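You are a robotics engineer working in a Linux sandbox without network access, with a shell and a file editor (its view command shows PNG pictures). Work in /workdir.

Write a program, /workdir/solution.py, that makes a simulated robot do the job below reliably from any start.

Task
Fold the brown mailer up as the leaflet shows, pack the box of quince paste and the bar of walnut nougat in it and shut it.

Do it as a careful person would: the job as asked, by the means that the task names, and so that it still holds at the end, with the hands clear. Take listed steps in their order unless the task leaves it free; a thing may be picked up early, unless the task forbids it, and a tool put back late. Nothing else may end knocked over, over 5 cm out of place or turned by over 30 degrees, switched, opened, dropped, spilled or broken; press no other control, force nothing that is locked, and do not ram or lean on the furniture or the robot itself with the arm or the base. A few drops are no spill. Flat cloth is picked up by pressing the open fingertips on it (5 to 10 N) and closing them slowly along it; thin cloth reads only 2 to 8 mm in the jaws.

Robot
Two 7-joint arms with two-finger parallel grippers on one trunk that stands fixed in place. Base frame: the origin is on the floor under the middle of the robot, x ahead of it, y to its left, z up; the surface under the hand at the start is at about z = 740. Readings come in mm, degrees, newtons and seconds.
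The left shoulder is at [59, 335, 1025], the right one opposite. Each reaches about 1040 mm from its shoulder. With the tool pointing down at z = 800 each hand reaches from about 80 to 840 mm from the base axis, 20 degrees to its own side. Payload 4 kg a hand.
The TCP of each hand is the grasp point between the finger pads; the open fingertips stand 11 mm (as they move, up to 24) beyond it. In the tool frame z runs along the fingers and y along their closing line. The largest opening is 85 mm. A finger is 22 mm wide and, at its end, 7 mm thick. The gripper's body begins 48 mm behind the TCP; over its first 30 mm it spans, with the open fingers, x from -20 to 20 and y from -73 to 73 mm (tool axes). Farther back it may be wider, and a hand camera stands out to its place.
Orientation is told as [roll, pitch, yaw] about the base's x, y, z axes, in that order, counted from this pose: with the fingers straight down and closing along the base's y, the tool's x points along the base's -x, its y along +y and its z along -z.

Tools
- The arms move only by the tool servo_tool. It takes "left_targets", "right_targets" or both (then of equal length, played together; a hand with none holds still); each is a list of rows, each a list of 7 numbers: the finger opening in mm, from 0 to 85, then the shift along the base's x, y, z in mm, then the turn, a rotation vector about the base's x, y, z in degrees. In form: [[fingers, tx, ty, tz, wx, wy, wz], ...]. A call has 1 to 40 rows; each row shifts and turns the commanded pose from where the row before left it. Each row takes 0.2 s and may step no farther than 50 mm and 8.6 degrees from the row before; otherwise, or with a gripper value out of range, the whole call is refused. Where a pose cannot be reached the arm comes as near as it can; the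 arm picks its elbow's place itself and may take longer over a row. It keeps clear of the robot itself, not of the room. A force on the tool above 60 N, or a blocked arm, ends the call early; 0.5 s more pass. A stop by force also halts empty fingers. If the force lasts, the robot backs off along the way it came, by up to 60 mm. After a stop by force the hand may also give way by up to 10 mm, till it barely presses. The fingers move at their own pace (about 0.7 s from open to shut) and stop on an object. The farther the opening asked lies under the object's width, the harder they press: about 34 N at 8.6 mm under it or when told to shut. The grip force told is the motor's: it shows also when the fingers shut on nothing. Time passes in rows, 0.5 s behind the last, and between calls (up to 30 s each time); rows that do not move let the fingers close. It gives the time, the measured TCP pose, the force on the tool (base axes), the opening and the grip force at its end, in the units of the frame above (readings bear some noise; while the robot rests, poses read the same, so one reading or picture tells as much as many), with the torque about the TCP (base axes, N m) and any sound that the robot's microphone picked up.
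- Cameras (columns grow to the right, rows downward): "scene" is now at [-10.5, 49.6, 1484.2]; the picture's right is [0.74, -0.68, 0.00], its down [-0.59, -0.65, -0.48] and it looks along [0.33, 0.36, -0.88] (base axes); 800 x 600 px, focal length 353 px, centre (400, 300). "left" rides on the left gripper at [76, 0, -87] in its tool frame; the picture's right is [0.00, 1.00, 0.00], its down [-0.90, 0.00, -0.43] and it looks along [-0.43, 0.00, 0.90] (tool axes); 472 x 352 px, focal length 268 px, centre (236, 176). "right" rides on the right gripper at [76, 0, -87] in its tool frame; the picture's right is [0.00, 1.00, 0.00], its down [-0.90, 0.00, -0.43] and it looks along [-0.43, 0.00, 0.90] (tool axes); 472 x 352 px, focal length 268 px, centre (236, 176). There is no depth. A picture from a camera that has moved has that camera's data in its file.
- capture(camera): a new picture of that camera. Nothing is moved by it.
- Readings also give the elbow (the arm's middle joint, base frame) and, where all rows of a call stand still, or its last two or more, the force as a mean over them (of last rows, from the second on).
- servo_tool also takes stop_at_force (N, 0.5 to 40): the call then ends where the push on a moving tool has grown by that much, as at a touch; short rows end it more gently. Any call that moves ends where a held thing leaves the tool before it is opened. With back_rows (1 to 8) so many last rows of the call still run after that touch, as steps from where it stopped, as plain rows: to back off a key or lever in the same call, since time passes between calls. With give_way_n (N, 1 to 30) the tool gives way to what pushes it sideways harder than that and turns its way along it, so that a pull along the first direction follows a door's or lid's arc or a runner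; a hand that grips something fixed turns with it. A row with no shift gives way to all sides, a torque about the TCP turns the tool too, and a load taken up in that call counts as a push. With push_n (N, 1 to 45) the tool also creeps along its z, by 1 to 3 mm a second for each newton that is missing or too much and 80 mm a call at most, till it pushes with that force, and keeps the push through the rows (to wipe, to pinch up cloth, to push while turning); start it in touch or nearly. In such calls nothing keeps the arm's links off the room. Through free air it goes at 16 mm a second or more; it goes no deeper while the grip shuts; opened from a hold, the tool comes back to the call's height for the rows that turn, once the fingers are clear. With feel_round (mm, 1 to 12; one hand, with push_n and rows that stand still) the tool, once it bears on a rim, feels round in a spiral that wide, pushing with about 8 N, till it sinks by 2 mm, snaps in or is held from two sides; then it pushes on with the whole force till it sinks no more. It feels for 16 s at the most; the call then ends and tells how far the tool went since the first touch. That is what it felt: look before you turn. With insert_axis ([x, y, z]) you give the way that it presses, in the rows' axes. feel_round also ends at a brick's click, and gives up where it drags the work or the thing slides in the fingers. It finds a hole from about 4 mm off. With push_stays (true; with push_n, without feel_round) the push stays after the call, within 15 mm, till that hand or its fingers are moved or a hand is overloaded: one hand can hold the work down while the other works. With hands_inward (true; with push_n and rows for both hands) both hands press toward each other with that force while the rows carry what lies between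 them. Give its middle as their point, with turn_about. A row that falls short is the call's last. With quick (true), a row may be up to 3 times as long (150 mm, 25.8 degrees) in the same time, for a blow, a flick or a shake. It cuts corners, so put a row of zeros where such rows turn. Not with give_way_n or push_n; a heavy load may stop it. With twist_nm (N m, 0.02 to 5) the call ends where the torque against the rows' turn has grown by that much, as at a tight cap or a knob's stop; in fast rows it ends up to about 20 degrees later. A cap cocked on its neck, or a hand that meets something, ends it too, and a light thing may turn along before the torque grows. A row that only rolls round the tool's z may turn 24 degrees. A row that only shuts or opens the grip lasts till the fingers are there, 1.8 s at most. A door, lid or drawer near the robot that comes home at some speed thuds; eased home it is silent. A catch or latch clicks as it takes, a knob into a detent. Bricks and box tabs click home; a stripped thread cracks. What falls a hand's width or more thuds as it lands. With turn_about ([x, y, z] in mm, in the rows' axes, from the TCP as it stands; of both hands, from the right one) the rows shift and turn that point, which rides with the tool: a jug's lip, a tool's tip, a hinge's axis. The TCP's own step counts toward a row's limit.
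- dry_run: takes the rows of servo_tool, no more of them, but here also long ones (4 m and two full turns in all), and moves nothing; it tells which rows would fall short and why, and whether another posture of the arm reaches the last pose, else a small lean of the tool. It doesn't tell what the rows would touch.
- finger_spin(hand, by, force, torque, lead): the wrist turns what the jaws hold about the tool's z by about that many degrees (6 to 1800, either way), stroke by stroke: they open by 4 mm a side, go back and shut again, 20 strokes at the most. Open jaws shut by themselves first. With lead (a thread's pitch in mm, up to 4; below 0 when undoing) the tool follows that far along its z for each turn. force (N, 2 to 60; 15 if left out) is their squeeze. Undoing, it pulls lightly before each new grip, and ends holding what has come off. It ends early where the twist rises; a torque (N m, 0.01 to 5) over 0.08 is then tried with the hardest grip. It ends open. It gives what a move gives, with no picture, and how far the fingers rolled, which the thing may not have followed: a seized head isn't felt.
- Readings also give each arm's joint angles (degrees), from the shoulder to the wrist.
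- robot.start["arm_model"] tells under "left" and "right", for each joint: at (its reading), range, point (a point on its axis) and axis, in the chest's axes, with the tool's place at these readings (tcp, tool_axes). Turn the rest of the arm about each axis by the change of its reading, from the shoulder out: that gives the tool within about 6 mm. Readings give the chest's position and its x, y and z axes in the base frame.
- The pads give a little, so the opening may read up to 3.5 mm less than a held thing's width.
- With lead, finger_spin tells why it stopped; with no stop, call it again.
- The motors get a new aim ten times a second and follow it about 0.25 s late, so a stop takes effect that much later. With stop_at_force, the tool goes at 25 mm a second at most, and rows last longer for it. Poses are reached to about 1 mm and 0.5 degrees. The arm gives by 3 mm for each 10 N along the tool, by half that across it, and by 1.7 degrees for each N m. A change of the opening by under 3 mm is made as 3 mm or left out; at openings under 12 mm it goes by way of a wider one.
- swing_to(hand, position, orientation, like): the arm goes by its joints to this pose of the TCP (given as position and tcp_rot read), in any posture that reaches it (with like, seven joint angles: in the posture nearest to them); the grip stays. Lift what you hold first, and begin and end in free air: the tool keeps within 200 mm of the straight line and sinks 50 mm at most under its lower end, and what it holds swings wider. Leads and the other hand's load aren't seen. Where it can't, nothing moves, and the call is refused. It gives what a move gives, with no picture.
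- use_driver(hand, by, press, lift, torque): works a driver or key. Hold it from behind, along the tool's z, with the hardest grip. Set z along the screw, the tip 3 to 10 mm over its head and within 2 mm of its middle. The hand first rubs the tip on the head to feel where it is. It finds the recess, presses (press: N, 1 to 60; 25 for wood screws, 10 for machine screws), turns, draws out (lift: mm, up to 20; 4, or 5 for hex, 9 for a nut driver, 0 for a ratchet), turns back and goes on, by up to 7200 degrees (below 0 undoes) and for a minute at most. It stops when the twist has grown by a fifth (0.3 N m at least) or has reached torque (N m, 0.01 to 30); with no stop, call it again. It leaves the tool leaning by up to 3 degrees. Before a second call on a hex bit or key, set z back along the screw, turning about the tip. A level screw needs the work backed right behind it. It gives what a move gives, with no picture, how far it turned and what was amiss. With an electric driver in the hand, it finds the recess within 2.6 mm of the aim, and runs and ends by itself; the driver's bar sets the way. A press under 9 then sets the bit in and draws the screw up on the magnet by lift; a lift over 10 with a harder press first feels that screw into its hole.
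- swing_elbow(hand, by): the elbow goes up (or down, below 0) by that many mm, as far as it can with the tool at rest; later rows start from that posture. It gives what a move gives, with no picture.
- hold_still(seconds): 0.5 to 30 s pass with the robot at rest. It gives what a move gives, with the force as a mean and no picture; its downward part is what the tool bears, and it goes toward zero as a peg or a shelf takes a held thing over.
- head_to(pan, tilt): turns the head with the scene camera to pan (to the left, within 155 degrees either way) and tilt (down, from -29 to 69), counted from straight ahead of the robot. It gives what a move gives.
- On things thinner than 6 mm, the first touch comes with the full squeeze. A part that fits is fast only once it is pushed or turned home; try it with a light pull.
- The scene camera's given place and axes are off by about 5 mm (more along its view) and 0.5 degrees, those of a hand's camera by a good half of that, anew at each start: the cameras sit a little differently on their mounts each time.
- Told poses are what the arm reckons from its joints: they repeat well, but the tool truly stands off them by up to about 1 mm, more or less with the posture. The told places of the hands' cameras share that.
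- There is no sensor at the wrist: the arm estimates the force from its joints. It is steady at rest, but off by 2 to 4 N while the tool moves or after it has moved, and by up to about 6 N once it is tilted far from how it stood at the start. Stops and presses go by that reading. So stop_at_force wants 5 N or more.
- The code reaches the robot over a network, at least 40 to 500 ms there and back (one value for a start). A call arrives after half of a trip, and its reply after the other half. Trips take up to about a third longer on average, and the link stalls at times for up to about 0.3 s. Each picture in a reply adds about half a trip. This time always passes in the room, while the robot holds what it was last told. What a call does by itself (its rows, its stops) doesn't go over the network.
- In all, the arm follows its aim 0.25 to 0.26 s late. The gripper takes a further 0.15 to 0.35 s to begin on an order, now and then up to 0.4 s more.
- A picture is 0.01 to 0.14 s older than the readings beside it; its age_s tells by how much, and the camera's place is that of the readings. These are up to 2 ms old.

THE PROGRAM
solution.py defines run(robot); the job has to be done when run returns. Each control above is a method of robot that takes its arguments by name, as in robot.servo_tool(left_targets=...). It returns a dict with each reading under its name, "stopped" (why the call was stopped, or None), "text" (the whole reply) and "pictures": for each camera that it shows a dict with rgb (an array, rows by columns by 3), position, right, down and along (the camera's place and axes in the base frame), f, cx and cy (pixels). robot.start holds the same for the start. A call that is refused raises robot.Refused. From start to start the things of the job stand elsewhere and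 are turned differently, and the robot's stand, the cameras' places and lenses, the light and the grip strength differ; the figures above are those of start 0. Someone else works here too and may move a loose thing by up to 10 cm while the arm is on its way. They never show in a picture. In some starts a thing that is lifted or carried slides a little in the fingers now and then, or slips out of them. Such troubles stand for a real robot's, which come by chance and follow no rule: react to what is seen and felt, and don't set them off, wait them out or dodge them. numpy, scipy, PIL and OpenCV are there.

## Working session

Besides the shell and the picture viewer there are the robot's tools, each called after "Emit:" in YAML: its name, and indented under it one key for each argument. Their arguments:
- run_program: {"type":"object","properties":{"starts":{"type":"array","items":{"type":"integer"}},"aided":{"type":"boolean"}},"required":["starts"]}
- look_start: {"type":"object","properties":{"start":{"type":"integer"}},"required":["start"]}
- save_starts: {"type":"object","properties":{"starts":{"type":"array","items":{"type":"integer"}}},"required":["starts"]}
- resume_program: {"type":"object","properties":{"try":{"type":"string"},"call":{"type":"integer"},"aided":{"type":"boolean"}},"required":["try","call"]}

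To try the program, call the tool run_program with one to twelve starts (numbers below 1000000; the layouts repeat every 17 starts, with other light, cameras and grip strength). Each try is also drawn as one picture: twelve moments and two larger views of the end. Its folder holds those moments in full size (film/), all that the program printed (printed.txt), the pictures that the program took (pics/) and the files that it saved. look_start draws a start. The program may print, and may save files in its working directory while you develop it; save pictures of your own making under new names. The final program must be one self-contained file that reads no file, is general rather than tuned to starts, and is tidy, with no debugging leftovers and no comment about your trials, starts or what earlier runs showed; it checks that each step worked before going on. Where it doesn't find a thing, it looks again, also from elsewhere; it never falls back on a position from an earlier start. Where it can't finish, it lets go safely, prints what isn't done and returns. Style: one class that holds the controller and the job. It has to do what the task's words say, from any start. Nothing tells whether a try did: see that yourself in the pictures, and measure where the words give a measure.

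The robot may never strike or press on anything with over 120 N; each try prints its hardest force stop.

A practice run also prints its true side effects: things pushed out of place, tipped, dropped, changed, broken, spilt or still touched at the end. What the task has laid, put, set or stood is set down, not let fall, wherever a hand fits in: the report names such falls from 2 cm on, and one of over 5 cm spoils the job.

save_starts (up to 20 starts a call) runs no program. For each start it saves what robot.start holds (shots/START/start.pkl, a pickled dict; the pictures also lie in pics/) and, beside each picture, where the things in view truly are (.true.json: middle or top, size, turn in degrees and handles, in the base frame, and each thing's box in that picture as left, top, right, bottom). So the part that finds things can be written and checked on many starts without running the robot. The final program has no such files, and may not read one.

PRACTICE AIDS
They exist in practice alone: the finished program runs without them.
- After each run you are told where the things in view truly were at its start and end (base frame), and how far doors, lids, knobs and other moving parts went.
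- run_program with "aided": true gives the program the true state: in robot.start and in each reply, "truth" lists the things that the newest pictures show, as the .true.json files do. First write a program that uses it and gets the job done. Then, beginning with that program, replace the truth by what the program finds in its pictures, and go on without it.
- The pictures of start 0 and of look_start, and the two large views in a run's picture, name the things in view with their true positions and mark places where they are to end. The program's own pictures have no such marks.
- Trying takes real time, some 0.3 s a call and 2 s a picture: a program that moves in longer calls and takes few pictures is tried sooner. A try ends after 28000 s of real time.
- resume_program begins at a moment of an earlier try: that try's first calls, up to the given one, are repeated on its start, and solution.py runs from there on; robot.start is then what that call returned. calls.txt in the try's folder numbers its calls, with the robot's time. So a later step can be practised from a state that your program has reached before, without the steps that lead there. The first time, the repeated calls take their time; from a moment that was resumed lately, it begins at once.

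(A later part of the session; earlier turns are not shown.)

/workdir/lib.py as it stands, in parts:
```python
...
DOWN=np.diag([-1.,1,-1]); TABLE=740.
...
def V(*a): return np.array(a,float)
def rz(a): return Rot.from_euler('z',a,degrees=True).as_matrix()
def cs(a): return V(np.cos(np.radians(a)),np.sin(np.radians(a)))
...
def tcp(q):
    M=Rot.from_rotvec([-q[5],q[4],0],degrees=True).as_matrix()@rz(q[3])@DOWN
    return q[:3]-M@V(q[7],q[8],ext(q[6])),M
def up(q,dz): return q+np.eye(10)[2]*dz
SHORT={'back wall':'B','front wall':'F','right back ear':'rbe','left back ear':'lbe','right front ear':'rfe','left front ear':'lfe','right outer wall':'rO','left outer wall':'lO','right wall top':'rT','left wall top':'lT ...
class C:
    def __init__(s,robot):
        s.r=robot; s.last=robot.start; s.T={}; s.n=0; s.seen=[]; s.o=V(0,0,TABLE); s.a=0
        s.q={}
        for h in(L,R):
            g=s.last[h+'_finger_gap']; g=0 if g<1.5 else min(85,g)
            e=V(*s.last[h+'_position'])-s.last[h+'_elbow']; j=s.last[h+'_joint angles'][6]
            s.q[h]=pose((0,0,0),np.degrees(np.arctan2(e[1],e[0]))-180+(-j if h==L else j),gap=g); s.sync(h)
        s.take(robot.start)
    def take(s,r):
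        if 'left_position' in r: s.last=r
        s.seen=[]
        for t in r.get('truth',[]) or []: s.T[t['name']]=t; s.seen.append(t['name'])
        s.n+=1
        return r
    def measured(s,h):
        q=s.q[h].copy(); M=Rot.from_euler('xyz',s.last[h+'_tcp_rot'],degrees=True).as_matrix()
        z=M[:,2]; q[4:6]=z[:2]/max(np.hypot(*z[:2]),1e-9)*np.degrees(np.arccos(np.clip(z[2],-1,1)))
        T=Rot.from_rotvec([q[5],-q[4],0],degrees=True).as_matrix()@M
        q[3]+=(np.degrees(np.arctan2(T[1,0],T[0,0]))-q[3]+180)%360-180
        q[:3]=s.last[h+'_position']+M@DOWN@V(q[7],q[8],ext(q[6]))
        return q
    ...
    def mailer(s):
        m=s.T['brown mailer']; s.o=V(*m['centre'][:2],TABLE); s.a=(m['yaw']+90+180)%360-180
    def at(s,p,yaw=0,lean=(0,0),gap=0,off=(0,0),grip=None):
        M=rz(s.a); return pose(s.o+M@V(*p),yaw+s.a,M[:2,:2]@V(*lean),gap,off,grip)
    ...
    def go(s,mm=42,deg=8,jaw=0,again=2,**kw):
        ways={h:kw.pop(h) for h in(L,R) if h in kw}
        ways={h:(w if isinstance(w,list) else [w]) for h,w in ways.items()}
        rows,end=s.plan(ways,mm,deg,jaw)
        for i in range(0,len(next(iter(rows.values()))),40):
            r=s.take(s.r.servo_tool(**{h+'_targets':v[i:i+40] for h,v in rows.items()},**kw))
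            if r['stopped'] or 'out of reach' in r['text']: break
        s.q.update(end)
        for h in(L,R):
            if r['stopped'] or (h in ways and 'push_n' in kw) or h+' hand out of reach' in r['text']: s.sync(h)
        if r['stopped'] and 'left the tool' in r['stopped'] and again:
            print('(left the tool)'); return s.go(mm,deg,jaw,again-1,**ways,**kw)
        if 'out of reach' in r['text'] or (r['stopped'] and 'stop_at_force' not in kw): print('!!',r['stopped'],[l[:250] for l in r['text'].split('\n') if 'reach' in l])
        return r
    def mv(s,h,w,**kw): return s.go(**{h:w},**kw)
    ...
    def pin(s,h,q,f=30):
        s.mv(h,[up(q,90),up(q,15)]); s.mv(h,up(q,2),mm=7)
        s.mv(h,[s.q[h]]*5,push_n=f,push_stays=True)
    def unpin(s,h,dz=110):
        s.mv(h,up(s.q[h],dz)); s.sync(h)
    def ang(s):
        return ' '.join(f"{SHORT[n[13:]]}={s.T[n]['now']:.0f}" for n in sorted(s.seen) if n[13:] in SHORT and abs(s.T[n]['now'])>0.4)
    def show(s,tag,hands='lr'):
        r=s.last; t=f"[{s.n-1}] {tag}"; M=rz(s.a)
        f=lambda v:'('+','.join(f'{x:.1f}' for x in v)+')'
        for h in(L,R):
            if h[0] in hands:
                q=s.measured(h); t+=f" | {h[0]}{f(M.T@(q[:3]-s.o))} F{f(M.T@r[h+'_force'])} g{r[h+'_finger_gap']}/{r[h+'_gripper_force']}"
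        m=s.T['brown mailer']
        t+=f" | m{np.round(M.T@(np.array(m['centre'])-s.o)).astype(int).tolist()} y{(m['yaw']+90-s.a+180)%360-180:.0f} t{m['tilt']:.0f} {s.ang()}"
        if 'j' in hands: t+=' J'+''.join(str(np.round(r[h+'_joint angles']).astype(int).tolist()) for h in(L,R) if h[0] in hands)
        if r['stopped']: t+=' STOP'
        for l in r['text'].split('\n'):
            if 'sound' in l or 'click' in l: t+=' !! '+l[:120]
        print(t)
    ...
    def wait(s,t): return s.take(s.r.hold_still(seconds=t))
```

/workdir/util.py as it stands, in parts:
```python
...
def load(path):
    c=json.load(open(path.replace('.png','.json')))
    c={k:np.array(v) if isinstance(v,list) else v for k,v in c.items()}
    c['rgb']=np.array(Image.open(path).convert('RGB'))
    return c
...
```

Emit:
resume_program:
  try: "019_start0"
  call: 60
  aided: true

```text
start 0: the program ran to its end; ended at 218 s after 73 calls; force stops 0; side effects: gift tray was pushed out of place; gift is still touched; picture: runs/021_start0/film.png
truly, at the start (base frame, mm): brown mailer middle [446.0, 617.0, 741.0], turned -103.0 degrees; box of quince paste middle [530.0, 228.0, 753.0], turned 169.0 degrees; brown mailer inside top [450.0, 616.0, 743.0], turned -103.0 degrees; bar of walnut nougat middle [407.0, 239.0, 753.0], turned 180.0 degrees; brown mailer back wall middle [533.0, 596.0, 741.0], turned to -0.0 degrees (shut 90.0, open 0.0); brown mailer right back ear middle [505.0, 485.0, 741.0], turned to 0.0 degrees (shut 90.0, open 0.0); brown mailer right outer wall middle [417.0, 494.0, 741.0], turned to -0.0 degrees (shut 90.0, open 0.0); brown mailer lid middle [618.0, 577.0, 741.0], turned to -0.0 degrees (shut 90.0, open 0.0); brown mailer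 right wall top middle [409.0, 459.0, 741.0], turned to 0.0 degrees (shut 90.0, open 0.0); brown mailer right lid wing middle [594.0, 473.0, 741.0], turned to 0.0 degrees (shut 90.0, open 0.0); brown mailer front wall middle [360.0, 637.0, 741.0], turned to 0.0 degrees (shut 90.0, open 0.0); brown mailer left back ear middle [558.0, 709.0, 741.0], turned to 0.0 degrees (shut 90.0, open 0.0); brown mailer right front ear middle [335.0, 525.0, 741.0], turned to -0.0 degrees (shut 90.0, open 0.0); brown mailer right inner wall middle [401.0, 425.0, 741.0], turned to 0.0 degrees (shut 90.0, open 0.0); brown mailer left outer wall middle [475.0, 739.0, 741.0], turned to -0.0 degrees (shut 90.0, open 0.0); brown mailer left lid wing middle [642.0, 680.0, 741.0], turned to 0.0 degrees (shut 90.0, open 0.0)
truly, at the end (base frame, mm): brown mailer middle [398.0, 245.0, 741.0], turned -88.0 degrees; box of quince paste middle [780.0, 204.0, 753.0], turned -96.0 degrees; brown mailer inside top [402.0, 245.0, 743.0], turned -88.0 degrees; bar of walnut nougat middle [780.0, 80.0, 753.0], turned -85.0 degrees; brown mailer front wall middle [309.0, 241.0, 742.0], turned to 0.6 degrees (shut 90.0, open 0.0); brown mailer back wall middle [487.0, 248.0, 742.0], turned to 0.0 degrees (shut 90.0, open 0.0); brown mailer right front ear middle [315.0, 126.0, 742.0], turned to 0.1 degrees (shut 90.0, open 0.0); brown mailer left back ear middle [481.0, 363.0, 742.0], turned to 0.1 degrees (shut 90.0, open 0.0); brown mailer left outer wall middle [393.0, 370.0, 742.0], turned to 0.1 degrees (shut 90.0, open 0.0); brown mailer right back ear middle [490.0, 133.0, 742.0], turned to 0.1 degrees (shut 90.0, open 0.0); brown mailer right outer wall middle [403.0, 119.0, 742.0], turned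 to 0.1 degrees (shut 90.0, open 0.0); brown mailer lid middle [574.0, 252.0, 742.0], turned to -0.0 degrees (shut 90.0, open 0.0); brown mailer left front ear middle [306.0, 356.0, 742.0], turned to 0.1 degrees (shut 90.0, open 0.0); brown mailer left wall top middle [391.0, 406.0, 742.0], turned to -0.0 degrees (shut 90.0, open 0.0); brown mailer right wall top middle [404.0, 83.0, 742.0], turned to -0.0 degrees (shut 90.0, open 0.0); brown mailer left lid wing middle [570.0, 358.0, 742.0], turned to 0.0 degrees (shut 90.0, open 0.0)
truly, parts that move: brown mailer back wall turns from 90 (shut) to 0 (open) degrees: -0 at the start, -0 to -0 on the way, 0 at the end; brown mailer right back ear turns from 90 (shut) to 0 (open) degrees: 0 at the start, 0 to 0.1 on the way, 0.1 at the end; brown mailer right outer wall turns from 90 (shut) to 0 (open) degrees: -0 at the start, -0 to 0.1 on the way, 0.1 at the end; brown mailer lid turns from 90 (shut) to 0 (open) degrees: -0 at the start, -0 to -0 on the way, -0 at the end; brown mailer right wall top turns from 90 (shut) to 0 (open) degrees: 0 at the start, 0 to 0 on the way, -0 at the end; brown mailer right lid wing turns from 90 (shut) to 0 (open) degrees: 0 at the start, 0 to 0 on the way, 0 at the end; brown mailer front wall turns from 90 (shut) to 0 (open) degrees: 0 at the start, 0 to 7.4 on the way, 0.6 at the end; brown mailer left back ear turns from 90 (shut) to 0 (open) degrees: 0 at the start, 0 to 0.1 on the way, 0.1 at the end
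[4] pin | l(30.2,0.4,3.9) F(-4.2,6.5,36.6) g0.0/23.2 | m[0, 0, 1] y0 t0 
[9] g0 off(-11, 0) push5 tilt0 press0 z0=-0.3 f=4.0 | r(-121.7,-30.1,-0.4) F(-7.5,-0.4,0.3) g0.0/23.8 | m[0, 0, 1] y0 t0 
    z 8.3 expect 7.4 [7.4, 7.4, 7.4, 7.4, 7.4] [-6.3 -2.5 -2.5]
[20] g0 off(-11, 0) push6 tilt-4 press1 z0=-0.3 f=4.5 | r(-121.8,-30.1,-0.6) F(-10.3,-0.6,2.9) g0.0/24.0 | m[0, -1, 1] y0 t0 
    z 7.2 expect 6.4 [6.7, 6.7, 6.7, 6.7, 6.7] [-9.4 -1.4 -1.9]
[31] g0 off(-11, 0) push8 tilt-4 press1 z0=-0.3 f=3.5 | r(-121.3,-30.1,-0.5) F(-10.2,0.2,2.6) g0.0/23.4 | m[1, -1, 1] y0 t0 F=0
    z 7.7 expect 6.8 [6.3, 6.3, 6.3, 6.3, 6.3] [-9.7 -0.7 -1.2]
[43] g0 off(0, -7) push8 tilt0 press1 z0=-0.4 f=3.3 | r(-118.7,-31.5,-0.5) F(-6.0,-1.7,3.6) g0.0/27.7 | m[2, -1, 1] y0 t0 
    z 7.6 expect 6.8 [6.9, 7.0, 7.0, 7.0, 7.0] [-5.7 -1.1 -0.9]
[54] g70 off(0, 35) push14 tilt4 press1 z0=0.1 f=3.4 | r(-118.1,-31.9,-0.4) F(-15.6,-0.2,1.6) g72.8/7.9 | m[2, -1, 1] y0 t0 
    z 5.7 expect 5.0 [5.6, 5.7, 6.1, 6.1, 6.1] [-13.7  -2.3  -2.3]
[65] g84 off(0, 42) push20 tilt3 press1 z0=0.1 f=3.1 | r(-113.8,-32.8,0.2) F(-16.9,-4.8,2.6) g84.3/9.5 | m[7, -1, 1] y1 t0 
    z 5.1 expect 4.5 [4.2, 4.3, 4.3, 4.3, 4.3] [-16.4  -3.9  -3.1]
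```

```bash
cd /workdir && cat >> lib.py <<'E'
def chain(lengths,angles):
    return sum(l*cs(a) for l,a in zip(lengths,np.cumsum(angles)))
def edge(c,h,hinge,d,yaw,sx):
    """pose maker for a closed hand whose side face pushes toward the hinge"""
    u=cs(d)
    def P(x,z,lean=0,side=0):
        return c.at((*(V(*hinge)+u*x),z),yaw,u*lean+cs(d+90)*side,0,(sx*11,0))
    return P
def seat(c,h,P,r,push=5):
    c.mv(h,[P(r+7,100),P(r+7,10)])
    c.mv(h,P(r+7,-2.5),mm=3); z0=c.measured(h)[2]-TABLE
    c.mv(h,[P(r+7,z0),P(r-push,z0-.3)],mm=2); c.show(f'seat z0={z0:.1f}',h[0])
    return z0
E
cat > ex/f3.py <<'E'
def run(robot):
    c=C(robot); c.mailer(); c.a=1
    c.mv(L,c.at((42,-30,150),-90,(15,0))); c.pin(L,c.at((42,-30,3),-90,(15,0)),32); c.show('pin','l')
    P=edge(c,R,(-56.5,-30),180,0,-1)
    c.mv(R,P(80,150)); z0=seat(c,R,P,64.5,6)
    for a in (10,20,30,45,60,72):
        x,z=(64.5-(6 if a<35 else 3))*cs(a); c.mv(R,P(x,z+z0),mm=3); c.show(f'a{a}','r')
    c.mv(R,[P(12,56),P(2,50)],mm=4); c.show('slide','r')
    for a in (105,120,128):
        x,z=50*cs(a)+1.5*cs(a-90); c.mv(R,P(x,z+1.5),mm=4); c.show(f'a{a}','r')
    c.mv(R,[P(-10,52),P(35,60),P(45,120)],mm=12); c.unpin(L); c.show('done','r')
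    # back wall
    c.go(left=c.at((200,0,150),-180),right=c.at((-30,-200,130),90,(0,-35)))
    q=c.at((-30,-140,3),90,(0,-35)); c.mv(R,[up(q,60),up(q,10)]); c.mv(R,up(q,-11),mm=3); c.show('pin','rj')
    P=edge(c,L,(56.5,-50),0,-180,-1); n=(65,110,58.5)
    z0=seat(c,L,P,233.5,4)
    for a,lean in (((6,12,6),0),((18,18,8),0),((35,26,10),0),((52,34,8),10)):
        x,z=chain(n,a); c.mv(L,P(x-2,z+z0,lean),mm=7); c.show(f'a{a}','l')
    for x,z in ((44,170),(40,110),(36,62),(20,56),(1.5,54)):
        c.mv(L,P(x,z,20),mm=8); c.show(f'x{x}','l')
    for a in (105,120,128):
        x,z=52*cs(a)+1.5*cs(a-90); c.mv(L,P(x,z+1.5,20),mm=4); c.show(f'a{a}','lr')
    c.mv(L,[P(-10,54,20),P(45,60,25),P(110,120,25)],mm=12); c.unpin(R); c.show('done','r')
E
./mk f3
```

```text
(no output)
```

Emit:
resume_program:
  try: "019_start0"
  call: 60
  aided: true

```text
start 0: the program ran to its end; ended at 205 s after 43 calls; force stops 0; side effects: gift tray was pushed out of place; picture: runs/022_start0/film.png
truly, at the start (base frame, mm): brown mailer middle [446.0, 617.0, 741.0], turned -103.0 degrees; box of quince paste middle [530.0, 228.0, 753.0], turned 169.0 degrees; brown mailer inside top [450.0, 616.0, 743.0], turned -103.0 degrees; bar of walnut nougat middle [407.0, 239.0, 753.0], turned 180.0 degrees; brown mailer back wall middle [533.0, 596.0, 741.0], turned to -0.0 degrees (shut 90.0, open 0.0); brown mailer right back ear middle [505.0, 485.0, 741.0], turned to 0.0 degrees (shut 90.0, open 0.0); brown mailer right outer wall middle [417.0, 494.0, 741.0], turned to -0.0 degrees (shut 90.0, open 0.0); brown mailer lid middle [618.0, 577.0, 741.0], turned to -0.0 degrees (shut 90.0, open 0.0); brown mailer right wall top middle [409.0, 459.0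, 741.0], turned to 0.0 degrees (shut 90.0, open 0.0); brown mailer right lid wing middle [594.0, 473.0, 741.0], turned to 0.0 degrees (shut 90.0, open 0.0); brown mailer front wall middle [360.0, 637.0, 741.0], turned to 0.0 degrees (shut 90.0, open 0.0); brown mailer left back ear middle [558.0, 709.0, 741.0], turned to 0.0 degrees (shut 90.0, open 0.0); brown mailer right front ear middle [335.0, 525.0, 741.0], turned to -0.0 degrees (shut 90.0, open 0.0); brown mailer right inner wall middle [401.0, 425.0, 741.0], turned to 0.0 degrees (shut 90.0, open 0.0); brown mailer left outer wall middle [475.0, 739.0, 741.0], turned to -0.0 degrees (shut 90.0, open 0.0); brown mailer left lid wing middle [642.0, 680.0, 741.0], turned to 0.0 degrees (shut 90.0, open 0.0)
truly, at the end (base frame, mm): brown mailer middle [392.0, 243.0, 742.0], turned -84.0 degrees; box of quince paste middle [780.0, 204.0, 753.0], turned -96.0 degrees; brown mailer inside top [396.0, 244.0, 743.0], turned -84.0 degrees; bar of walnut nougat middle [780.0, 80.0, 753.0], turned -85.0 degrees; brown mailer right wall top middle [410.0, 83.0, 742.0], turned to 0.7 degrees (shut 90.0, open 0.0); brown mailer right outer wall middle [406.0, 118.0, 742.0], turned to 0.0 degrees (shut 90.0, open 0.0); brown mailer right front ear middle [318.0, 120.0, 742.0], turned to 0.1 degrees (shut 90.0, open 0.0); brown mailer right inner wall middle [414.0, 48.0, 742.0], turned to -0.0 degrees (shut 90.0, open 0.0); brown mailer right lid wing middle [579.0, 157.0, 742.0], turned to 0.0 degrees (shut 90.0, open 0.0); brown mailer lid middle [567.0, 263.0, 742.0], turned to 0.0 degrees (shut 90.0, open 0.0); brown mailer right back ear middle [492.0, 139.0, 742.0], turned to 0.1 degrees (shut 90.0, open 0.0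); brown mailer tuck flap middle [651.0, 272.0, 742.0], turned to -0.0 degrees (shut 90.0, open 0.0); brown mailer back wall middle [481.0, 253.0, 742.0], turned to -0.0 degrees (shut 90.0, open 0.0); brown mailer front wall middle [304.0, 234.0, 742.0], turned to 0.1 degrees (shut 90.0, open 0.0); brown mailer left lid wing middle [556.0, 368.0, 742.0], turned to 0.0 degrees (shut 90.0, open 0.0); brown mailer left back ear middle [467.0, 367.0, 742.0], turned to 0.1 degrees (shut 90.0, open 0.0)
truly, parts that move: brown mailer back wall turns from 90 (shut) to 0 (open) degrees: -0 at the start, -0.1 to -0 on the way, -0 at the end; brown mailer right back ear turns from 90 (shut) to 0 (open) degrees: 0 at the start, 0 to 0.1 on the way, 0.1 at the end; brown mailer right outer wall turns from 90 (shut) to 0 (open) degrees: -0 at the start, -0.1 to 0.2 on the way, 0 at the end; brown mailer lid turns from 90 (shut) to 0 (open) degrees: -0 at the start, -0 to -0 on the way, 0 at the end; brown mailer right wall top turns from 90 (shut) to 0 (open) degrees: 0 at the start, -0.1 to 0.7 on the way, 0.7 at the end; brown mailer right lid wing turns from 90 (shut) to 0 (open) degrees: 0 at the start, 0 to 0 on the way, 0 at the end; brown mailer front wall turns from 90 (shut) to 0 (open) degrees: 0 at the start, 0 to 0.1 on the way, 0.1 at the end; brown mailer left back ear turns from 90 (shut) to 0 (open) degrees: 0 at the start, 0 to 0.1 on the way, 0.1 at the end
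,160.2) F(-0.1,-0.5,-0.5) g0.0/27.2 | m[0, 0, 1] y0 t0 
[12] a20 | r(-64.1,-183.3,160.2) F(-0.4,-0.6,-0.4) g0.0/27.2 | m[0, 0, 1] y0 t0 
[13] a30 | r(-64.1,-183.3,160.2) F(-0.3,-0.5,-0.3) g0.0/26.9 | m[0, 0, 1] y0 t0 
[14] a45 | r(-64.1,-183.3,160.2) F(-0.3,-0.4,-0.3) g0.0/27.2 | m[0, 0, 1] y0 t0 
[15] a60 | r(-64.1,-183.3,160.2) F(-0.3,-0.5,-0.4) g0.0/27.0 | m[0, 0, 1] y0 t0 
[16] a72 | r(-64.1,-183.3,160.2) F(-0.3,-0.6,-0.2) g0.0/27.5 | m[0, 0, 1] y0 t0 
[18] slide | r(-53.9,-183.1,-0.2) F(-17.6,-4.7,20.9) g0.0/27.7 | m[0, 0, 1] y0 t0 
[19] a105 | r(-46.1,-182.1,-0.5) F(-23.8,-5.9,23.0) g0.0/26.7 | m[2, -1, 1] y2 t0 
[20] a120 | r(-38.2,-181.4,-0.4) F(-31.1,-9.1,35.2) g0.0/24.0 | m[4, -1, 1] y4 t0 
[21] a128 | r(-33.8,-180.7,-0.4) F(-34.6,-10.3,42.6) g0.0/27.2 | m[5, -2, 1] y5 t0 
[23] done | r(-88.6,-182.1,59.8) F(-1.2,0.9,-1.4) g0.0/27.2 | m[4, -2, 2] y5 t0 
!! None ['right hand out of reach, approached as far as the arm can: row 13 (row 13: joint 7 at its end (1 is at the shoulder); short by 4.0 mm and 2.0 degrees)']
[26] pin | r(-29.4,-138.9,8.6) F(-3.7,-6.4,28.9) g0.0/23.6 | m[4, -2, 2] y5 t0 rT=1 J[-5, 101, -97, 117, 109, 68, 160]
[29] seat z0=-0.2 | l(287.2,-50.4,2.8) F(1.7,1.6,3.9) g0.0/26.3 | m[3, -2, 2] y5 t0 rT=1
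[30] a(6, 12, 6) | l(276.9,-49.8,64.4) F(0.1,0.2,-0.5) g0.0/26.4 | m[3, -2, 2] y5 t0 rT=1
[31] a(18, 18, 8) | l(246.5,-51.0,125.7) F(-0.4,-0.2,0.2) g0.0/26.0 | m[3, -2, 2] y5 t0 rT=1
[32] a(35, 26, 10) | l(178.9,-50.9,188.3) F(0.4,0.9,-1.5) g0.0/25.8 | m[3, -2, 2] y5 t0 rT=1
[33] a(52, 34, 8) | l(97.3,-50.6,219.0) F(0.3,0.7,0.7) g0.0/27.2 | m[3, -2, 2] y5 t0 rT=1
[34] x44 | l(100.4,-50.6,169.8) F(-0.2,-0.3,-1.0) g0.0/26.5 | m[3, -2, 2] y5 t0 rT=1
[35] x40 | l(95.4,-50.8,109.2) F(1.0,1.1,0.8) g0.0/26.7 | m[3, -2, 2] y5 t0 rT=1
[36] x36 | l(91.9,-50.3,61.7) F(0.4,0.9,1.3) g0.0/26.0 | m[3, -2, 2] y5 t0 rT=1
[37] x20 | l(75.5,-50.8,55.7) F(0.8,0.4,1.4) g0.0/26.2 | m[3, -2, 2] y5 t0 rT=1
[38] x1.5 | l(57.0,-50.8,53.6) F(1.4,1.4,0.2) g0.0/26.4 | m[3, -2, 2] y5 t0 rT=1
[39] a105 | l(43.9,-50.6,51.1) F(1.7,1.6,0.5) g0.0/26.1 | r(-29.3,-138.5,8.6) F(-3.4,-5.5,28.7) g0.0/24.2 | m[3, -2, 2] y5 t0 rT=1
[40] a120 | l(31.2,-51.2,46.5) F(-0.5,0.8,0.9) g0.0/26.3 | r(-29.3,-138.5,8.6) F(-3.7,-5.6,28.8) g0.0/24.1 | m[3, -2, 2] y5 t0 rT=1
[41] a128 | l(24.8,-51.1,42.4) F(1.0,1.9,0.7) g0.0/26.2 | r(-29.3,-138.5,8.6) F(-3.5,-5.6,28.8) g0.0/23.0 | m[3, -2, 2] y5 t0 rT=1
[43] done | r(-28.7,-139.8,101.3) F(-1.7,-0.2,-0.8) g0.0/27.4 | m[3, -3, 2] y5 t0 rT=1
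```

```bash
cd /workdir && ./last | head -14
```

```text
[4] pin | l(41.8,-30.2,2.5) F(-0.2,4.2,32.7) g0.0/24.0 | m[0, 0, 1] y0 t0 
!! None ['right hand out of reach, approached as far as the arm can: row 6 (row 6: the arm would meet the other arm; short by 27.0 mm and 0.0 degrees)']
!! None ['right hand out of reach, approached as far as the arm can: row 1 (row 1: the arm would meet the other arm; short by 40.0 mm and 0.0 degrees)']
!! None ['right hand out of reach, approached as far as the arm can: row 10 (row 10: the arm would meet the other arm; short by 3.0 mm and 0.0 degrees)']
[10] seat z0=160.0 | r(-64.1,-183.3,160.2) F(-0.2,-0.6,-0.4) g0.0/27.7 | m[0, 0, 1] y0 t0 
[11] a10 | r(-64.1,-183.3,160.2) F(-0.1,-0.5,-0.5) g0.0/27.2 | m[0, 0, 1] y0 t0 
[12] a20 | r(-64.1,-183.3,160.2) F(-0.4,-0.6,-0.4) g0.0/27.2 | m[0, 0, 1] y0 t0 
[13] a30 | r(-64.1,-183.3,160.2) F(-0.3,-0.5,-0.3) g0.0/26.9 | m[0, 0, 1] y0 t0 
[14] a45 | r(-64.1,-183.3,160.2) F(-0.3,-0.4,-0.3) g0.0/27.2 | m[0, 0, 1] y0 t0 
[15] a60 | r(-64.1,-183.3,160.2) F(-0.3,-0.5,-0.4) g0.0/27.0 | m[0, 0, 1] y0 t0 
[16] a72 | r(-64.1,-183.3,160.2) F(-0.3,-0.6,-0.2) g0.0/27.5 | m[0, 0, 1] y0 t0 
[18] slide | r(-53.9,-183.1,-0.2) F(-17.6,-4.7,20.9) g0.0/27.7 | m[0, 0, 1] y0 t0 
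[19] a105 | r(-46.1,-182.1,-0.5) F(-23.8,-5.9,23.0) g0.0/26.7 | m[2, -1, 1] y2 t0 
[20] a120 | r(-38.2,-181.4,-0.4) F(-31.1,-9.1,35.2) g0.0/24.0 | m[4, -1, 1] y4 t0 
```

```bash
cd /workdir && python3 - <<'E'
s=open('lib.py').read()
s=s.replace("""[l[:250] for l in r['text'].split('\\n') if 'reach' in l])""","""[l[60:250] for l in r['text'].split('\\n') if 'reach' in l])
        if 'out of reach' in r['text'] and s.strict: s.show('abort','lrj'); raise Abort()""")
s=s.replace("class C:\n","class Abort(Exception): pass\nclass C:\n    strict=True\n")
s=s.replace("""    def ang(s):""","""    def fk(s,h,j):
        m=MODEL[h]; M=np.eye(3); t=np.zeros(3); pts=[]
        for a0,a,p,ax in zip(m['at'],j,np.array(m['point']),np.array(m['axis'])):
            pts.append(M@p+t); Q=Rot.from_rotvec(ax*(a-a0),degrees=True).as_matrix()
            t=t+M@(p-Q@p); M=M@Q
        B=np.array(s.last['chest axes']).T; o=V(*s.last['chest position'])
        return np.array(pts+[M@m['tcp']+t])@B.T+o,B@M@np.array(m['tool_axes']).T
    def swivel(s,h,j=None):
        P,_=s.fk(h,s.last[h+'_joint angles'] if j is None else j)
        w=P[5]-P[1]; out=np.cross((0,0,1),w); out/=np.linalg.norm(out); top=np.cross(w,out)/np.linalg.norm(w)
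        e=P[3]-P[1]; return np.degrees(np.arctan2(e@out,e@top))*(1 if h==L else -1)
    def posture(s,h,q,sw):
        from scipy.optimize import least_squares
        p,M=tcp(q); j0=V(*s.last[h+'_joint angles'])
        def f(j):
            P,N=s.fk(h,j); return np.r_[P[7]-p,5*Rot.from_matrix(N@M.T).as_rotvec(degrees=True),(s.swivel(h,j)-sw)*.5,(j-j0)*.003]
        rg=np.array(MODEL[h]['range']).T
        return least_squares(f,np.clip(j0,rg[0]+4,rg[1]-4),bounds=(rg[0]+3,rg[1]-3)).x
    def swing(s,h,q,sw):
        j=s.posture(h,q,sw); p,M=tcp(q)
        r=s.take(s.r.swing_to(hand=h,position=p.tolist(),orientation=Rot.from_matrix(M@DOWN).as_euler('xyz',degrees=True).tolist(),like=j.tolist()))
        s.q[h]=q.copy(); return r
    def ang(s):""")
s=s.replace("""str(np.round(r[h+'_joint angles']).astype(int).tolist()) for""","""str(np.round(r[h+'_joint angles']).astype(int).tolist())+f'sw{s.swivel(h):.0f}' for""")
import pickle
m=pickle.load(open('shots/0/start.pkl','rb'))['arm_model']
s=s.replace("class Abort",f"MODEL={m!r}\nclass Abort")
s+='''
def run(robot):
    try: job(robot)
    except Abort: pass
'''
open('lib.py','w').write(s)
E
cat > ex/f4.py <<'E'
def job(robot):
    c=C(robot); c.mailer(); c.a=1
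    def sh(t,h): print(t,h,np.round(c.last[h+'_joint angles']).astype(int).tolist(),f'sw{c.swivel(h):.0f}',np.round(c.last[h+'_elbow']).tolist(),c.last['clock'])
    sh('start',L); sh('start',R); print(c.fk(L,c.last['left_joint angles'])[0][7]-c.last['left_position'])
    q=c.at((42,-30,150),-90,(15,0)); c.mv(L,q); sh('at',L)
    c.take(robot.swing_elbow(hand=L,by=100)); sh('up',L)
    c.take(robot.swing_elbow(hand=L,by=-80)); sh('down',L)
    r=c.swing(L,q,45); sh('swing',L); print(r['text'][:200])
    c.wait(3); sh('wait',L)
    c.mv(L,[q]*15); sh('still rows',L)
    c.mv(L,up(q,-120)); sh('low',L)
    c.mv(L,c.at((0,200,100),-90)); sh('left',L)
    c.mv(L,c.at((0,200,100),-180)); sh('yaw-180',L)
    c.mv(L,c.at((0,200,100),-360)); sh('yaw-360',L)
    c.mv(L,c.at((0,200,100),-180)); sh('yaw-180',L)
    c.mv(L,c.at((280,0,100),-180)); sh('far',L)
    c.mv(L,q); sh('back',L)
    c.swing(L,q,45);c.mv(L,up(q,-120))
    P=edge(c,R,(-56.5,-30),180,0,-1)
    c.mv(R,P(80,150)); sh('front',R); sh('front',L)
    c.mv(R,P(-30,50)); sh('front',R); sh('front',L)
E
./mk f4
```

```text
(no output)
```

Emit:
resume_program:
  try: "019_start0"
  call: 60
  aided: true

```text
start 0: the program ran to its end; ended at 145 s after 17 calls; force stops 0; side effects: gift tray was pushed out of place; picture: runs/023_start0/film.png
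truly, at the start (base frame, mm): brown mailer middle [446.0, 617.0, 741.0], turned -103.0 degrees; box of quince paste middle [530.0, 228.0, 753.0], turned 169.0 degrees; brown mailer inside top [450.0, 616.0, 743.0], turned -103.0 degrees; bar of walnut nougat middle [407.0, 239.0, 753.0], turned 180.0 degrees; brown mailer back wall middle [533.0, 596.0, 741.0], turned to -0.0 degrees (shut 90.0, open 0.0); brown mailer right back ear middle [505.0, 485.0, 741.0], turned to 0.0 degrees (shut 90.0, open 0.0); brown mailer right outer wall middle [417.0, 494.0, 741.0], turned to -0.0 degrees (shut 90.0, open 0.0); brown mailer lid middle [618.0, 577.0, 741.0], turned to -0.0 degrees (shut 90.0, open 0.0); brown mailer right wall top middle [409.0, 459.0, 741.0], turned to 0.0 degrees (shut 90.0, open 0.0); brown mailer right lid wing middle [594.0, 473.0, 741.0], turned to 0.0 degrees (shut 90.0, open 0.0); brown mailer front wall middle [360.0, 637.0, 741.0], turned to 0.0 degrees (shut 90.0, open 0.0); brown mailer left back ear middle [558.0, 709.0, 741.0], turned to 0.0 degrees (shut 90.0, open 0.0); brown mailer right front ear middle [335.0, 525.0, 741.0], turned to -0.0 degrees (shut 90.0, open 0.0); brown mailer right inner wall middle [401.0, 425.0, 741.0], turned to 0.0 degrees (shut 90.0, open 0.0); brown mailer left outer wall middle [475.0, 739.0, 741.0], turned to -0.0 degrees (shut 90.0, open 0.0); brown mailer left lid wing middle [642.0, 680.0, 741.0], turned to 0.0 degrees (shut 90.0, open 0.0)
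truly, at the end (base frame, mm): brown mailer middle [389.0, 246.0, 742.0], turned -89.0 degrees; box of quince paste middle [780.0, 204.0, 753.0], turned -96.0 degrees; brown mailer inside top [393.0, 246.0, 743.0], turned -89.0 degrees; bar of walnut nougat middle [780.0, 80.0, 753.0], turned -85.0 degrees; brown mailer back wall middle [478.0, 247.0, 742.0], turned to -0.0 degrees (shut 90.0, open 0.0); brown mailer front wall middle [300.0, 245.0, 742.0], turned to 0.1 degrees (shut 90.0, open 0.0); brown mailer right back ear middle [478.0, 132.0, 742.0], turned to 0.1 degrees (shut 90.0, open 0.0); brown mailer right outer wall middle [391.0, 120.0, 742.0], turned to 0.0 degrees (shut 90.0, open 0.0); brown mailer right front ear middle [303.0, 130.0, 742.0], turned to 0.1 degrees (shut 90.0, open 0.0); brown mailer lid middle [565.0, 248.0, 742.0], turned to -0.0 degrees (shut 90.0, open 0.0); brown mailer right wall top middle [391.0, 84.0, 742.0], turned to -0.0 degrees (shut 90.0, open 0.0); brown mailer left back ear middle [475.0, 362.0, 742.0], turned to 0.1 degrees (shut 90.0, open 0.0); brown mailer right lid wing middle [567.0, 142.0, 742.0], turned to 0.0 degrees (shut 90.0, open 0.0); brown mailer left front ear middle [300.0, 360.0, 742.0], turned to 0.1 degrees (shut 90.0, open 0.0); brown mailer left outer wall middle [387.0, 372.0, 742.0], turned to 0.0 degrees (shut 90.0, open 0.0); brown mailer right inner wall middle [392.0, 49.0, 742.0], turned to 0.0 degrees (shut 90.0, open 0.0)
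truly, parts that move: brown mailer back wall turns from 90 (shut) to 0 (open) degrees: -0 at the start, -0 to -0 on the way, -0 at the end; brown mailer right back ear turns from 90 (shut) to 0 (open) degrees: 0 at the start, 0 to 0.1 on the way, 0.1 at the end; brown mailer right outer wall turns from 90 (shut) to 0 (open) degrees: -0 at the start, -0 to -0 on the way, 0 at the end; brown mailer lid turns from 90 (shut) to 0 (open) degrees: -0 at the start, -0 to -0 on the way, -0 at the end; brown mailer right wall top turns from 90 (shut) to 0 (open) degrees: 0 at the start, 0 to 0 on the way, -0 at the end; brown mailer right lid wing turns from 90 (shut) to 0 (open) degrees: 0 at the start, 0 to 0 on the way, 0 at the end; brown mailer front wall turns from 90 (shut) to 0 (open) degrees: 0 at the start, 0 to 0.1 on the way, 0.1 at the end; brown mailer left back ear turns from 90 (shut) to 0 (open) degrees: 0 at the start, 0 to 0.1 on the way, 0.1 at the end
start left [20, 16, 48, 99, -13, 71, -60] sw-15 [176.0, 295.0, 1428.0] 92.0
start right [32, 17, 7, 100, -2, 63, 156] sw-2 [167.0, -271.0, 1427.0] 92.0
[ 0.25116966  0.52601951 -0.18166138]
at left [39, 34, 39, 95, -22, 75, -84] sw-22 [249.0, 185.0, 1372.0] 94.1
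up left [24, 30, 15, 94, -11, 71, -96] sw-8 [258.0, 249.0, 1387.0] 95.9
down left [54, 46, 71, 96, -39, 86, -65] sw-47 [249.0, 88.0, 1313.0] 98.8
swing left [-20, 44, -59, 92, 29, 77, -136] sw40 [328.0, 439.0, 1330.0] 105.5
clock: 105.5
left_position: [437.8, 216.9, 913.2]
left_tcp_rot: [-15.2, -0.1, -89.0]
left_force: [-0.2, 1.5, -1.1]
left_wrist_torque: [-0.16, 0.11, 0.06]
left_finger_gap: 0.0
left_gripper_force: 26.2

wait left [-20, 44, -59, 92, 29, 77, -136] sw40 [328.0, 439.0, 1330.0] 109.3
still rows left [-20, 44, -59, 92, 29, 77, -136] sw40 [328.0, 439.0, 1330.0] 113.0
low left [-17, 54, -52, 100, 38, 62, -141] sw41 [382.0, 436.0, 1274.0] 114.5
left left [-63, 36, -63, 119, 42, 51, -115] sw35 [162.0, 552.0, 1367.0] 116.6
yaw-180 left [-69, 52, -83, 119, 58, 68, -42] sw58 [166.0, 641.0, 1288.0] 119.7
yaw-360 left [-66, 77, -106, 119, 70, 97, 123] sw93 [216.0, 708.0, 1127.0] 125.1
yaw-180 left [-68, 48, -79, 119, 55, 64, -39] sw53 [164.0, 623.0, 1308.0] 130.4
far left [-16, 65, -65, 61, 56, 83, -38] sw58 [421.0, 443.0, 1209.0] 133.7
back left [-18, 41, -54, 93, 25, 75, -132] sw35 [316.0, 424.0, 1345.0] 136.8
front right [72, 42, 0, 69, 0, 69, 110] sw1 [154.0, -65.0, 1338.0] 143.8
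front left [-17, 54, -52, 100, 38, 62, -140] sw41 [381.0, 437.0, 1274.0] 143.8
front right [62, 54, 1, 64, -1, 62, 120] sw1 [225.0, -31.0, 1271.0] 145.4
front left [-17, 54, -52, 100, 38, 62, -140] sw41 [381.0, 437.0, 1275.0] 145.4
```

```bash
cd /workdir && python3 - <<'E'
s=open('lib.py').read()
s=s.replace("""    def ang(s):""","""    def elbow(s,h,sw,tol=10):
        now=s.swivel(h)
        if abs(now-sw)<tol: return
        if now<8: return s.swing(h,s.q[h],sw)
        dz=s.fk(h,s.posture(h,s.q[h],sw))[0][3][2]-s.last[h+'_elbow'][2]
        s.take(s.r.swing_elbow(hand=h,by=float(dz)))
    def ang(s):""")
open('lib.py','w').write(s)
s=open('ex/f3.py').read()
s=s.replace('def run','def job').replace("c.mv(L,c.at((42,-30,150),-90,(15,0)));","c.swing(L,c.at((42,-30,150),-90,(15,0)),45);")
s=s.replace("c.at((-30,-200,130),90,(0,-35))","c.at((-30,-200,130),0,(0,-38))").replace("c.at((-30,-140,3),90,(0,-35))","c.at((-30,-150,3),0,(0,-38))").replace("up(q,-11)","up(q,-8)").replace("(56.5,-50)","(56.5,-40)")
open('ex/f3.py','w').write(s)
E
./mk f3
```

```text
(no output)
```

Emit:
resume_program:
  try: "019_start0"
  call: 60
  aided: true

```text
start 0: the program ran to its end; ended at 180 s after 40 calls; force stops 0; side effects: gift tray was pushed out of place; picture: runs/024_start0/film.png
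truly, at the start (base frame, mm): brown mailer middle [446.0, 617.0, 741.0], turned -103.0 degrees; box of quince paste middle [530.0, 228.0, 753.0], turned 169.0 degrees; brown mailer inside top [450.0, 616.0, 743.0], turned -103.0 degrees; bar of walnut nougat middle [407.0, 239.0, 753.0], turned 180.0 degrees; brown mailer back wall middle [533.0, 596.0, 741.0], turned to -0.0 degrees (shut 90.0, open 0.0); brown mailer right back ear middle [505.0, 485.0, 741.0], turned to 0.0 degrees (shut 90.0, open 0.0); brown mailer right outer wall middle [417.0, 494.0, 741.0], turned to -0.0 degrees (shut 90.0, open 0.0); brown mailer lid middle [618.0, 577.0, 741.0], turned to -0.0 degrees (shut 90.0, open 0.0); brown mailer right wall top middle [409.0, 459.0, 741.0], turned to 0.0 degrees (shut 90.0, open 0.0); brown mailer right lid wing middle [594.0, 473.0, 741.0], turned to 0.0 degrees (shut 90.0, open 0.0); brown mailer front wall middle [360.0, 637.0, 741.0], turned to 0.0 degrees (shut 90.0, open 0.0); brown mailer left back ear middle [558.0, 709.0, 741.0], turned to 0.0 degrees (shut 90.0, open 0.0); brown mailer right front ear middle [335.0, 525.0, 741.0], turned to -0.0 degrees (shut 90.0, open 0.0); brown mailer right inner wall middle [401.0, 425.0, 741.0], turned to 0.0 degrees (shut 90.0, open 0.0); brown mailer left outer wall middle [475.0, 739.0, 741.0], turned to -0.0 degrees (shut 90.0, open 0.0); brown mailer left lid wing middle [642.0, 680.0, 741.0], turned to 0.0 degrees (shut 90.0, open 0.0)
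truly, at the end (base frame, mm): brown mailer middle [387.0, 246.0, 742.0], turned -89.0 degrees; box of quince paste middle [780.0, 204.0, 753.0], turned -96.0 degrees; brown mailer inside top [391.0, 246.0, 743.0], turned -89.0 degrees; bar of walnut nougat middle [780.0, 80.0, 753.0], turned -85.0 degrees; brown mailer right wall top middle [390.0, 84.0, 742.0], turned to 0.2 degrees (shut 90.0, open 0.0); brown mailer right inner wall middle [391.0, 49.0, 742.0], turned to 0.0 degrees (shut 90.0, open 0.0); brown mailer right outer wall middle [390.0, 120.0, 742.0], turned to -0.0 degrees (shut 90.0, open 0.0); brown mailer lid middle [563.0, 250.0, 742.0], turned to 0.4 degrees (shut 90.0, open 0.0); brown mailer right front ear middle [302.0, 129.0, 742.0], turned to 0.5 degrees (shut 90.0, open 0.0); brown mailer right lid wing middle [566.0, 144.0, 742.0], turned to -0.0 degrees (shut 90.0, open 0.0); brown mailer tuck flap middle [647.0, 252.0, 743.0], turned to 0.6 degrees (shut 90.0, open 0.0); brown mailer back wall middle [476.0, 248.0, 742.0], turned to -0.0 degrees (shut 90.0, open 0.0); brown mailer right back ear middle [477.0, 133.0, 742.0], turned to 0.0 degrees (shut 90.0, open 0.0); brown mailer left lid wing middle [561.0, 356.0, 742.0], turned to -0.0 degrees (shut 90.0, open 0.0); brown mailer front wall middle [298.0, 244.0, 742.0], turned to 0.0 degrees (shut 90.0, open 0.0); brown mailer left back ear middle [472.0, 363.0, 742.0], turned to 0.1 degrees (shut 90.0, open 0.0)
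truly, parts that move: brown mailer back wall turns from 90 (shut) to 0 (open) degrees: -0 at the start, -0 to -0 on the way, -0 at the end; brown mailer right back ear turns from 90 (shut) to 0 (open) degrees: 0 at the start, 0 to 0.1 on the way, 0 at the end; brown mailer right outer wall turns from 90 (shut) to 0 (open) degrees: -0 at the start, -0 to -0 on the way, -0 at the end; brown mailer lid turns from 90 (shut) to 0 (open) degrees: -0 at the start, -0 to 0.4 on the way, 0.4 at the end; brown mailer right wall top turns from 90 (shut) to 0 (open) degrees: 0 at the start, 0 to 0.2 on the way, 0.2 at the end; brown mailer right lid wing turns from 90 (shut) to 0 (open) degrees: 0 at the start, 0 to 0 on the way, -0 at the end; brown mailer front wall turns from 90 (shut) to 0 (open) degrees: 0 at the start, 0 to 7.3 on the way, 0 at the end; brown mailer left back ear turns from 90 (shut) to 0 (open) degrees: 0 at the start, 0 to 0.1 on the way, 0.1 at the end
6,4.2,33.8) g0.0/23.2 | m[0, 0, 1] y0 t0 
[8] seat z0=-0.3 | r(-121.9,-29.9,0.8) F(-10.0,-2.7,2.2) g0.0/23.8 | m[0, 0, 1] y0 t0 
[9] a10 | r(-121.0,-29.7,8.8) F(-10.0,-1.7,-1.2) g0.0/23.8 | m[0, 0, 2] y0 t0 F=7
[10] a20 | r(-111.0,-30.2,21.0) F(0.1,0.6,-1.6) g0.0/27.5 | m[0, 0, 1] y0 t0 
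[11] a30 | r(-107.2,-30.5,29.6) F(0.7,1.1,-0.2) g0.0/27.9 | m[0, 0, 1] y0 t0 
[12] a45 | r(-99.7,-30.5,43.2) F(-0.7,1.2,-1.7) g0.0/27.6 | m[0, 0, 1] y0 t0 
[13] a60 | r(-86.9,-31.1,52.8) F(-3.6,1.3,-1.0) g0.0/27.6 | m[0, 0, 1] y0 t0 
[14] a72 | r(-75.7,-31.5,57.8) F(-1.2,0.2,-1.3) g0.0/27.9 | m[0, 0, 1] y0 t0 
[15] slide | r(-59.0,-30.8,49.9) F(-1.1,-0.6,0.2) g0.0/27.6 | m[0, 0, 1] y0 t0 
[16] a105 | r(-45.1,-30.0,50.2) F(0.4,-0.3,-0.6) g0.0/27.4 | m[0, 0, 1] y0 t0 
[17] a120 | r(-33.0,-30.1,45.2) F(-0.3,-0.7,-1.4) g0.0/27.2 | m[0, 0, 1] y0 t0 
[18] a128 | r(-26.6,-30.0,41.5) F(0.2,-1.9,-0.2) g0.0/27.2 | m[0, 0, 1] y0 t0 
[20] done | r(-101.0,-30.1,119.6) F(-0.7,-1.2,-0.7) g0.0/27.5 | m[0, 0, 1] y0 t0 
[23] pin | r(-30.2,-149.6,4.5) F(-3.7,-4.8,22.2) g0.0/27.4 | m[0, 0, 2] y0 t0  J[7, 57, -41, 120, 2, -8, 152]sw34
[26] seat z0=-0.0 | l(289.3,-37.1,-0.0) F(7.7,1.2,1.0) g0.0/23.6 | m[-1, 0, 2] y0 t0 
[27] a(6, 12, 6) | l(277.9,-38.7,65.7) F(0.3,1.6,0.4) g0.0/26.3 | m[-2, 0, 2] y0 t0 rfe=0 T=1
[28] a(18, 18, 8) | l(247.3,-39.6,124.7) F(0.9,1.8,0.4) g0.0/26.3 | m[-2, 1, 2] y0 t0 rfe=0 T=1
[29] a(35, 26, 10) | l(180.3,-39.5,187.6) F(0.8,1.0,0.1) g0.0/26.3 | m[-2, 1, 2] y0 t0 rfe=0 T=1
[30] a(52, 34, 8) | l(97.7,-39.0,217.7) F(1.2,2.4,-0.1) g0.0/26.3 | m[-2, 1, 2] y0 t0 rfe=0 T=1
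[31] x44 | l(100.1,-39.3,168.8) F(0.5,1.2,0.6) g0.0/26.4 | m[-2, 1, 2] y0 t0 rfe=0 T=1
[32] x40 | l(96.9,-38.8,108.4) F(-0.7,1.2,1.0) g0.0/26.6 | m[-2, 1, 2] y0 t0 rfe=0 T=1
[33] x36 | l(91.9,-39.6,60.5) F(0.4,1.0,1.6) g0.0/26.1 | m[-2, 1, 2] y0 t0 rfe=0 T=1
[34] x20 | l(76.4,-38.8,54.6) F(0.7,0.8,0.6) g0.0/26.5 | m[-2, 1, 2] y0 t0 rfe=0 T=1
[35] x1.5 | l(57.4,-38.6,52.7) F(1.9,1.1,-0.5) g0.0/26.9 | m[-2, 1, 2] y0 t0 rfe=0
[36] a105 | l(44.2,-39.6,50.6) F(0.9,0.7,-0.2) g0.0/26.3 | r(-30.2,-149.1,4.5) F(-3.6,-4.1,22.3) g0.0/27.2 | m[-2, 1, 2] y0 t0 rfe=0
[37] a120 | l(31.4,-39.8,45.9) F(1.6,0.2,0.6) g0.0/26.4 | r(-30.2,-149.1,4.5) F(-3.7,-4.1,22.3) g0.0/27.4 | m[-2, 1, 2] y0 t0 rfe=0
[38] a128 | l(25.2,-39.3,41.7) F(1.0,0.9,1.3) g0.0/26.3 | r(-30.2,-149.1,4.5) F(-3.6,-3.7,22.0) g0.0/27.2 | m[-2, 1, 2] y0 t0 rfe=0
[40] done | r(-30.2,-150.0,105.0) F(-0.7,-1.6,-1.9) g0.0/28.1 | m[-2, 0, 2] y0 t0 rfe=0 T=1
```

```bash
cd /workdir && ./last | head -14
```

```text
[4] pin | l(41.8,-30.0,2.3) F(0.6,4.2,33.8) g0.0/23.2 | m[0, 0, 1] y0 t0 
[8] seat z0=-0.3 | r(-121.9,-29.9,0.8) F(-10.0,-2.7,2.2) g0.0/23.8 | m[0, 0, 1] y0 t0 
[9] a10 | r(-121.0,-29.7,8.8) F(-10.0,-1.7,-1.2) g0.0/23.8 | m[0, 0, 2] y0 t0 F=7
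[10] a20 | r(-111.0,-30.2,21.0) F(0.1,0.6,-1.6) g0.0/27.5 | m[0, 0, 1] y0 t0 
[11] a30 | r(-107.2,-30.5,29.6) F(0.7,1.1,-0.2) g0.0/27.9 | m[0, 0, 1] y0 t0 
[12] a45 | r(-99.7,-30.5,43.2) F(-0.7,1.2,-1.7) g0.0/27.6 | m[0, 0, 1] y0 t0 
[13] a60 | r(-86.9,-31.1,52.8) F(-3.6,1.3,-1.0) g0.0/27.6 | m[0, 0, 1] y0 t0 
[14] a72 | r(-75.7,-31.5,57.8) F(-1.2,0.2,-1.3) g0.0/27.9 | m[0, 0, 1] y0 t0 
[15] slide | r(-59.0,-30.8,49.9) F(-1.1,-0.6,0.2) g0.0/27.6 | m[0, 0, 1] y0 t0 
[16] a105 | r(-45.1,-30.0,50.2) F(0.4,-0.3,-0.6) g0.0/27.4 | m[0, 0, 1] y0 t0 
[17] a120 | r(-33.0,-30.1,45.2) F(-0.3,-0.7,-1.4) g0.0/27.2 | m[0, 0, 1] y0 t0 
[18] a128 | r(-26.6,-30.0,41.5) F(0.2,-1.9,-0.2) g0.0/27.2 | m[0, 0, 1] y0 t0 
[20] done | r(-101.0,-30.1,119.6) F(-0.7,-1.2,-0.7) g0.0/27.5 | m[0, 0, 1] y0 t0 
[23] pin | r(-30.2,-149.6,4.5) F(-3.7,-4.8,22.2) g0.0/27.4 | m[0, 0, 2] y0 t0  J[7, 57, -41, 120, 2, -8, 152]sw34
```

```bash
cd /workdir && cat > ex/f2.py <<'E'
def job(robot):
    c=C(robot); c.mailer(); c.a=1
    A=lambda n: c.T['brown mailer '+n]['now'] if 'brown mailer '+n in c.T else 0
    def lift(h,hinge,d,names,lens,yaw,off,g,push,tilt,tops,mm=2,follow=0,press=2):
        u=cs(d); r=sum(lens)
        def B(th,push,dz=0):
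            x,z=(r-push)*cs(th)
            return c.at((*(V(*hinge)+u*x),z+dz),yaw,u*(tilt-follow*th),g,off)
        c.mv(h,[B(0,-7,100),B(0,-7,8)])
        c.mv(h,B(0,-7,-2.5),mm=3); z0=c.measured(h)[2]-TABLE
        c.mv(h,[B(0,-7,z0-press),B(0,push,z0-press)],mm=2)
        out=[]
        for t in [0]+tops:
            if t: c.mv(h,B(t,push,z0),mm=mm,deg=mm)
            a=[A(n) for n in names]; z=c.measured(h)[2]-TABLE-z0; F=rz(c.a).T@c.last[h+'_force']
            s=z-chain(lens,a)[1]
            out.append(f'{t}:{sum(a):.1f}/s{s:.1f}/F{F[:2]@u:.0f},{F[2]:.0f}')
            if s>6: break
        c.mv(h,[B(t*.6,-12,0)],mm=5); c.mv(h,B(0,-12,120))
        print(names[-1],f'g{g} push{push} tilt{tilt} fol{follow} mm{mm}',' '.join(out),'set',[A(n) for n in names])
    c.swing(L,c.at((42,-30,150),-90,(15,0)),45); c.pin(L,c.at((42,-30,3),-90,(15,0)),35)
    c.mv(R,c.at((-130,-150,150),-90,gap=0))
    lift(R,(-56.5,-30),180,['front wall'],[64.5],-90,(0,-35),70,14,4,[6,12,16,20,24,28,32,36,40,45])
    c.mv(R,c.at((-130,-200,150),0,gap=0))
    lift(R,(0,-162),-90,['right wall top','right inner wall'],[3.5,63.5],-90,(-11,0),0,8,0,[6,12,16,20,25,30,40])
    c.unpin(L); c.mv(L,c.at((200,0,150),-180))
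    c.pin(R,c.at((0,-30,3),0),35)
    lift(L,(56.5,-30),0,['back wall','lid','tuck flap'],[65,110,58.5],-180,(-11,0),0,8,0,[1,2,4,6,8,10,14,18,22],mm=3)
    c.unpin(R)
E
./mk f2
```

```text
(no output)
```

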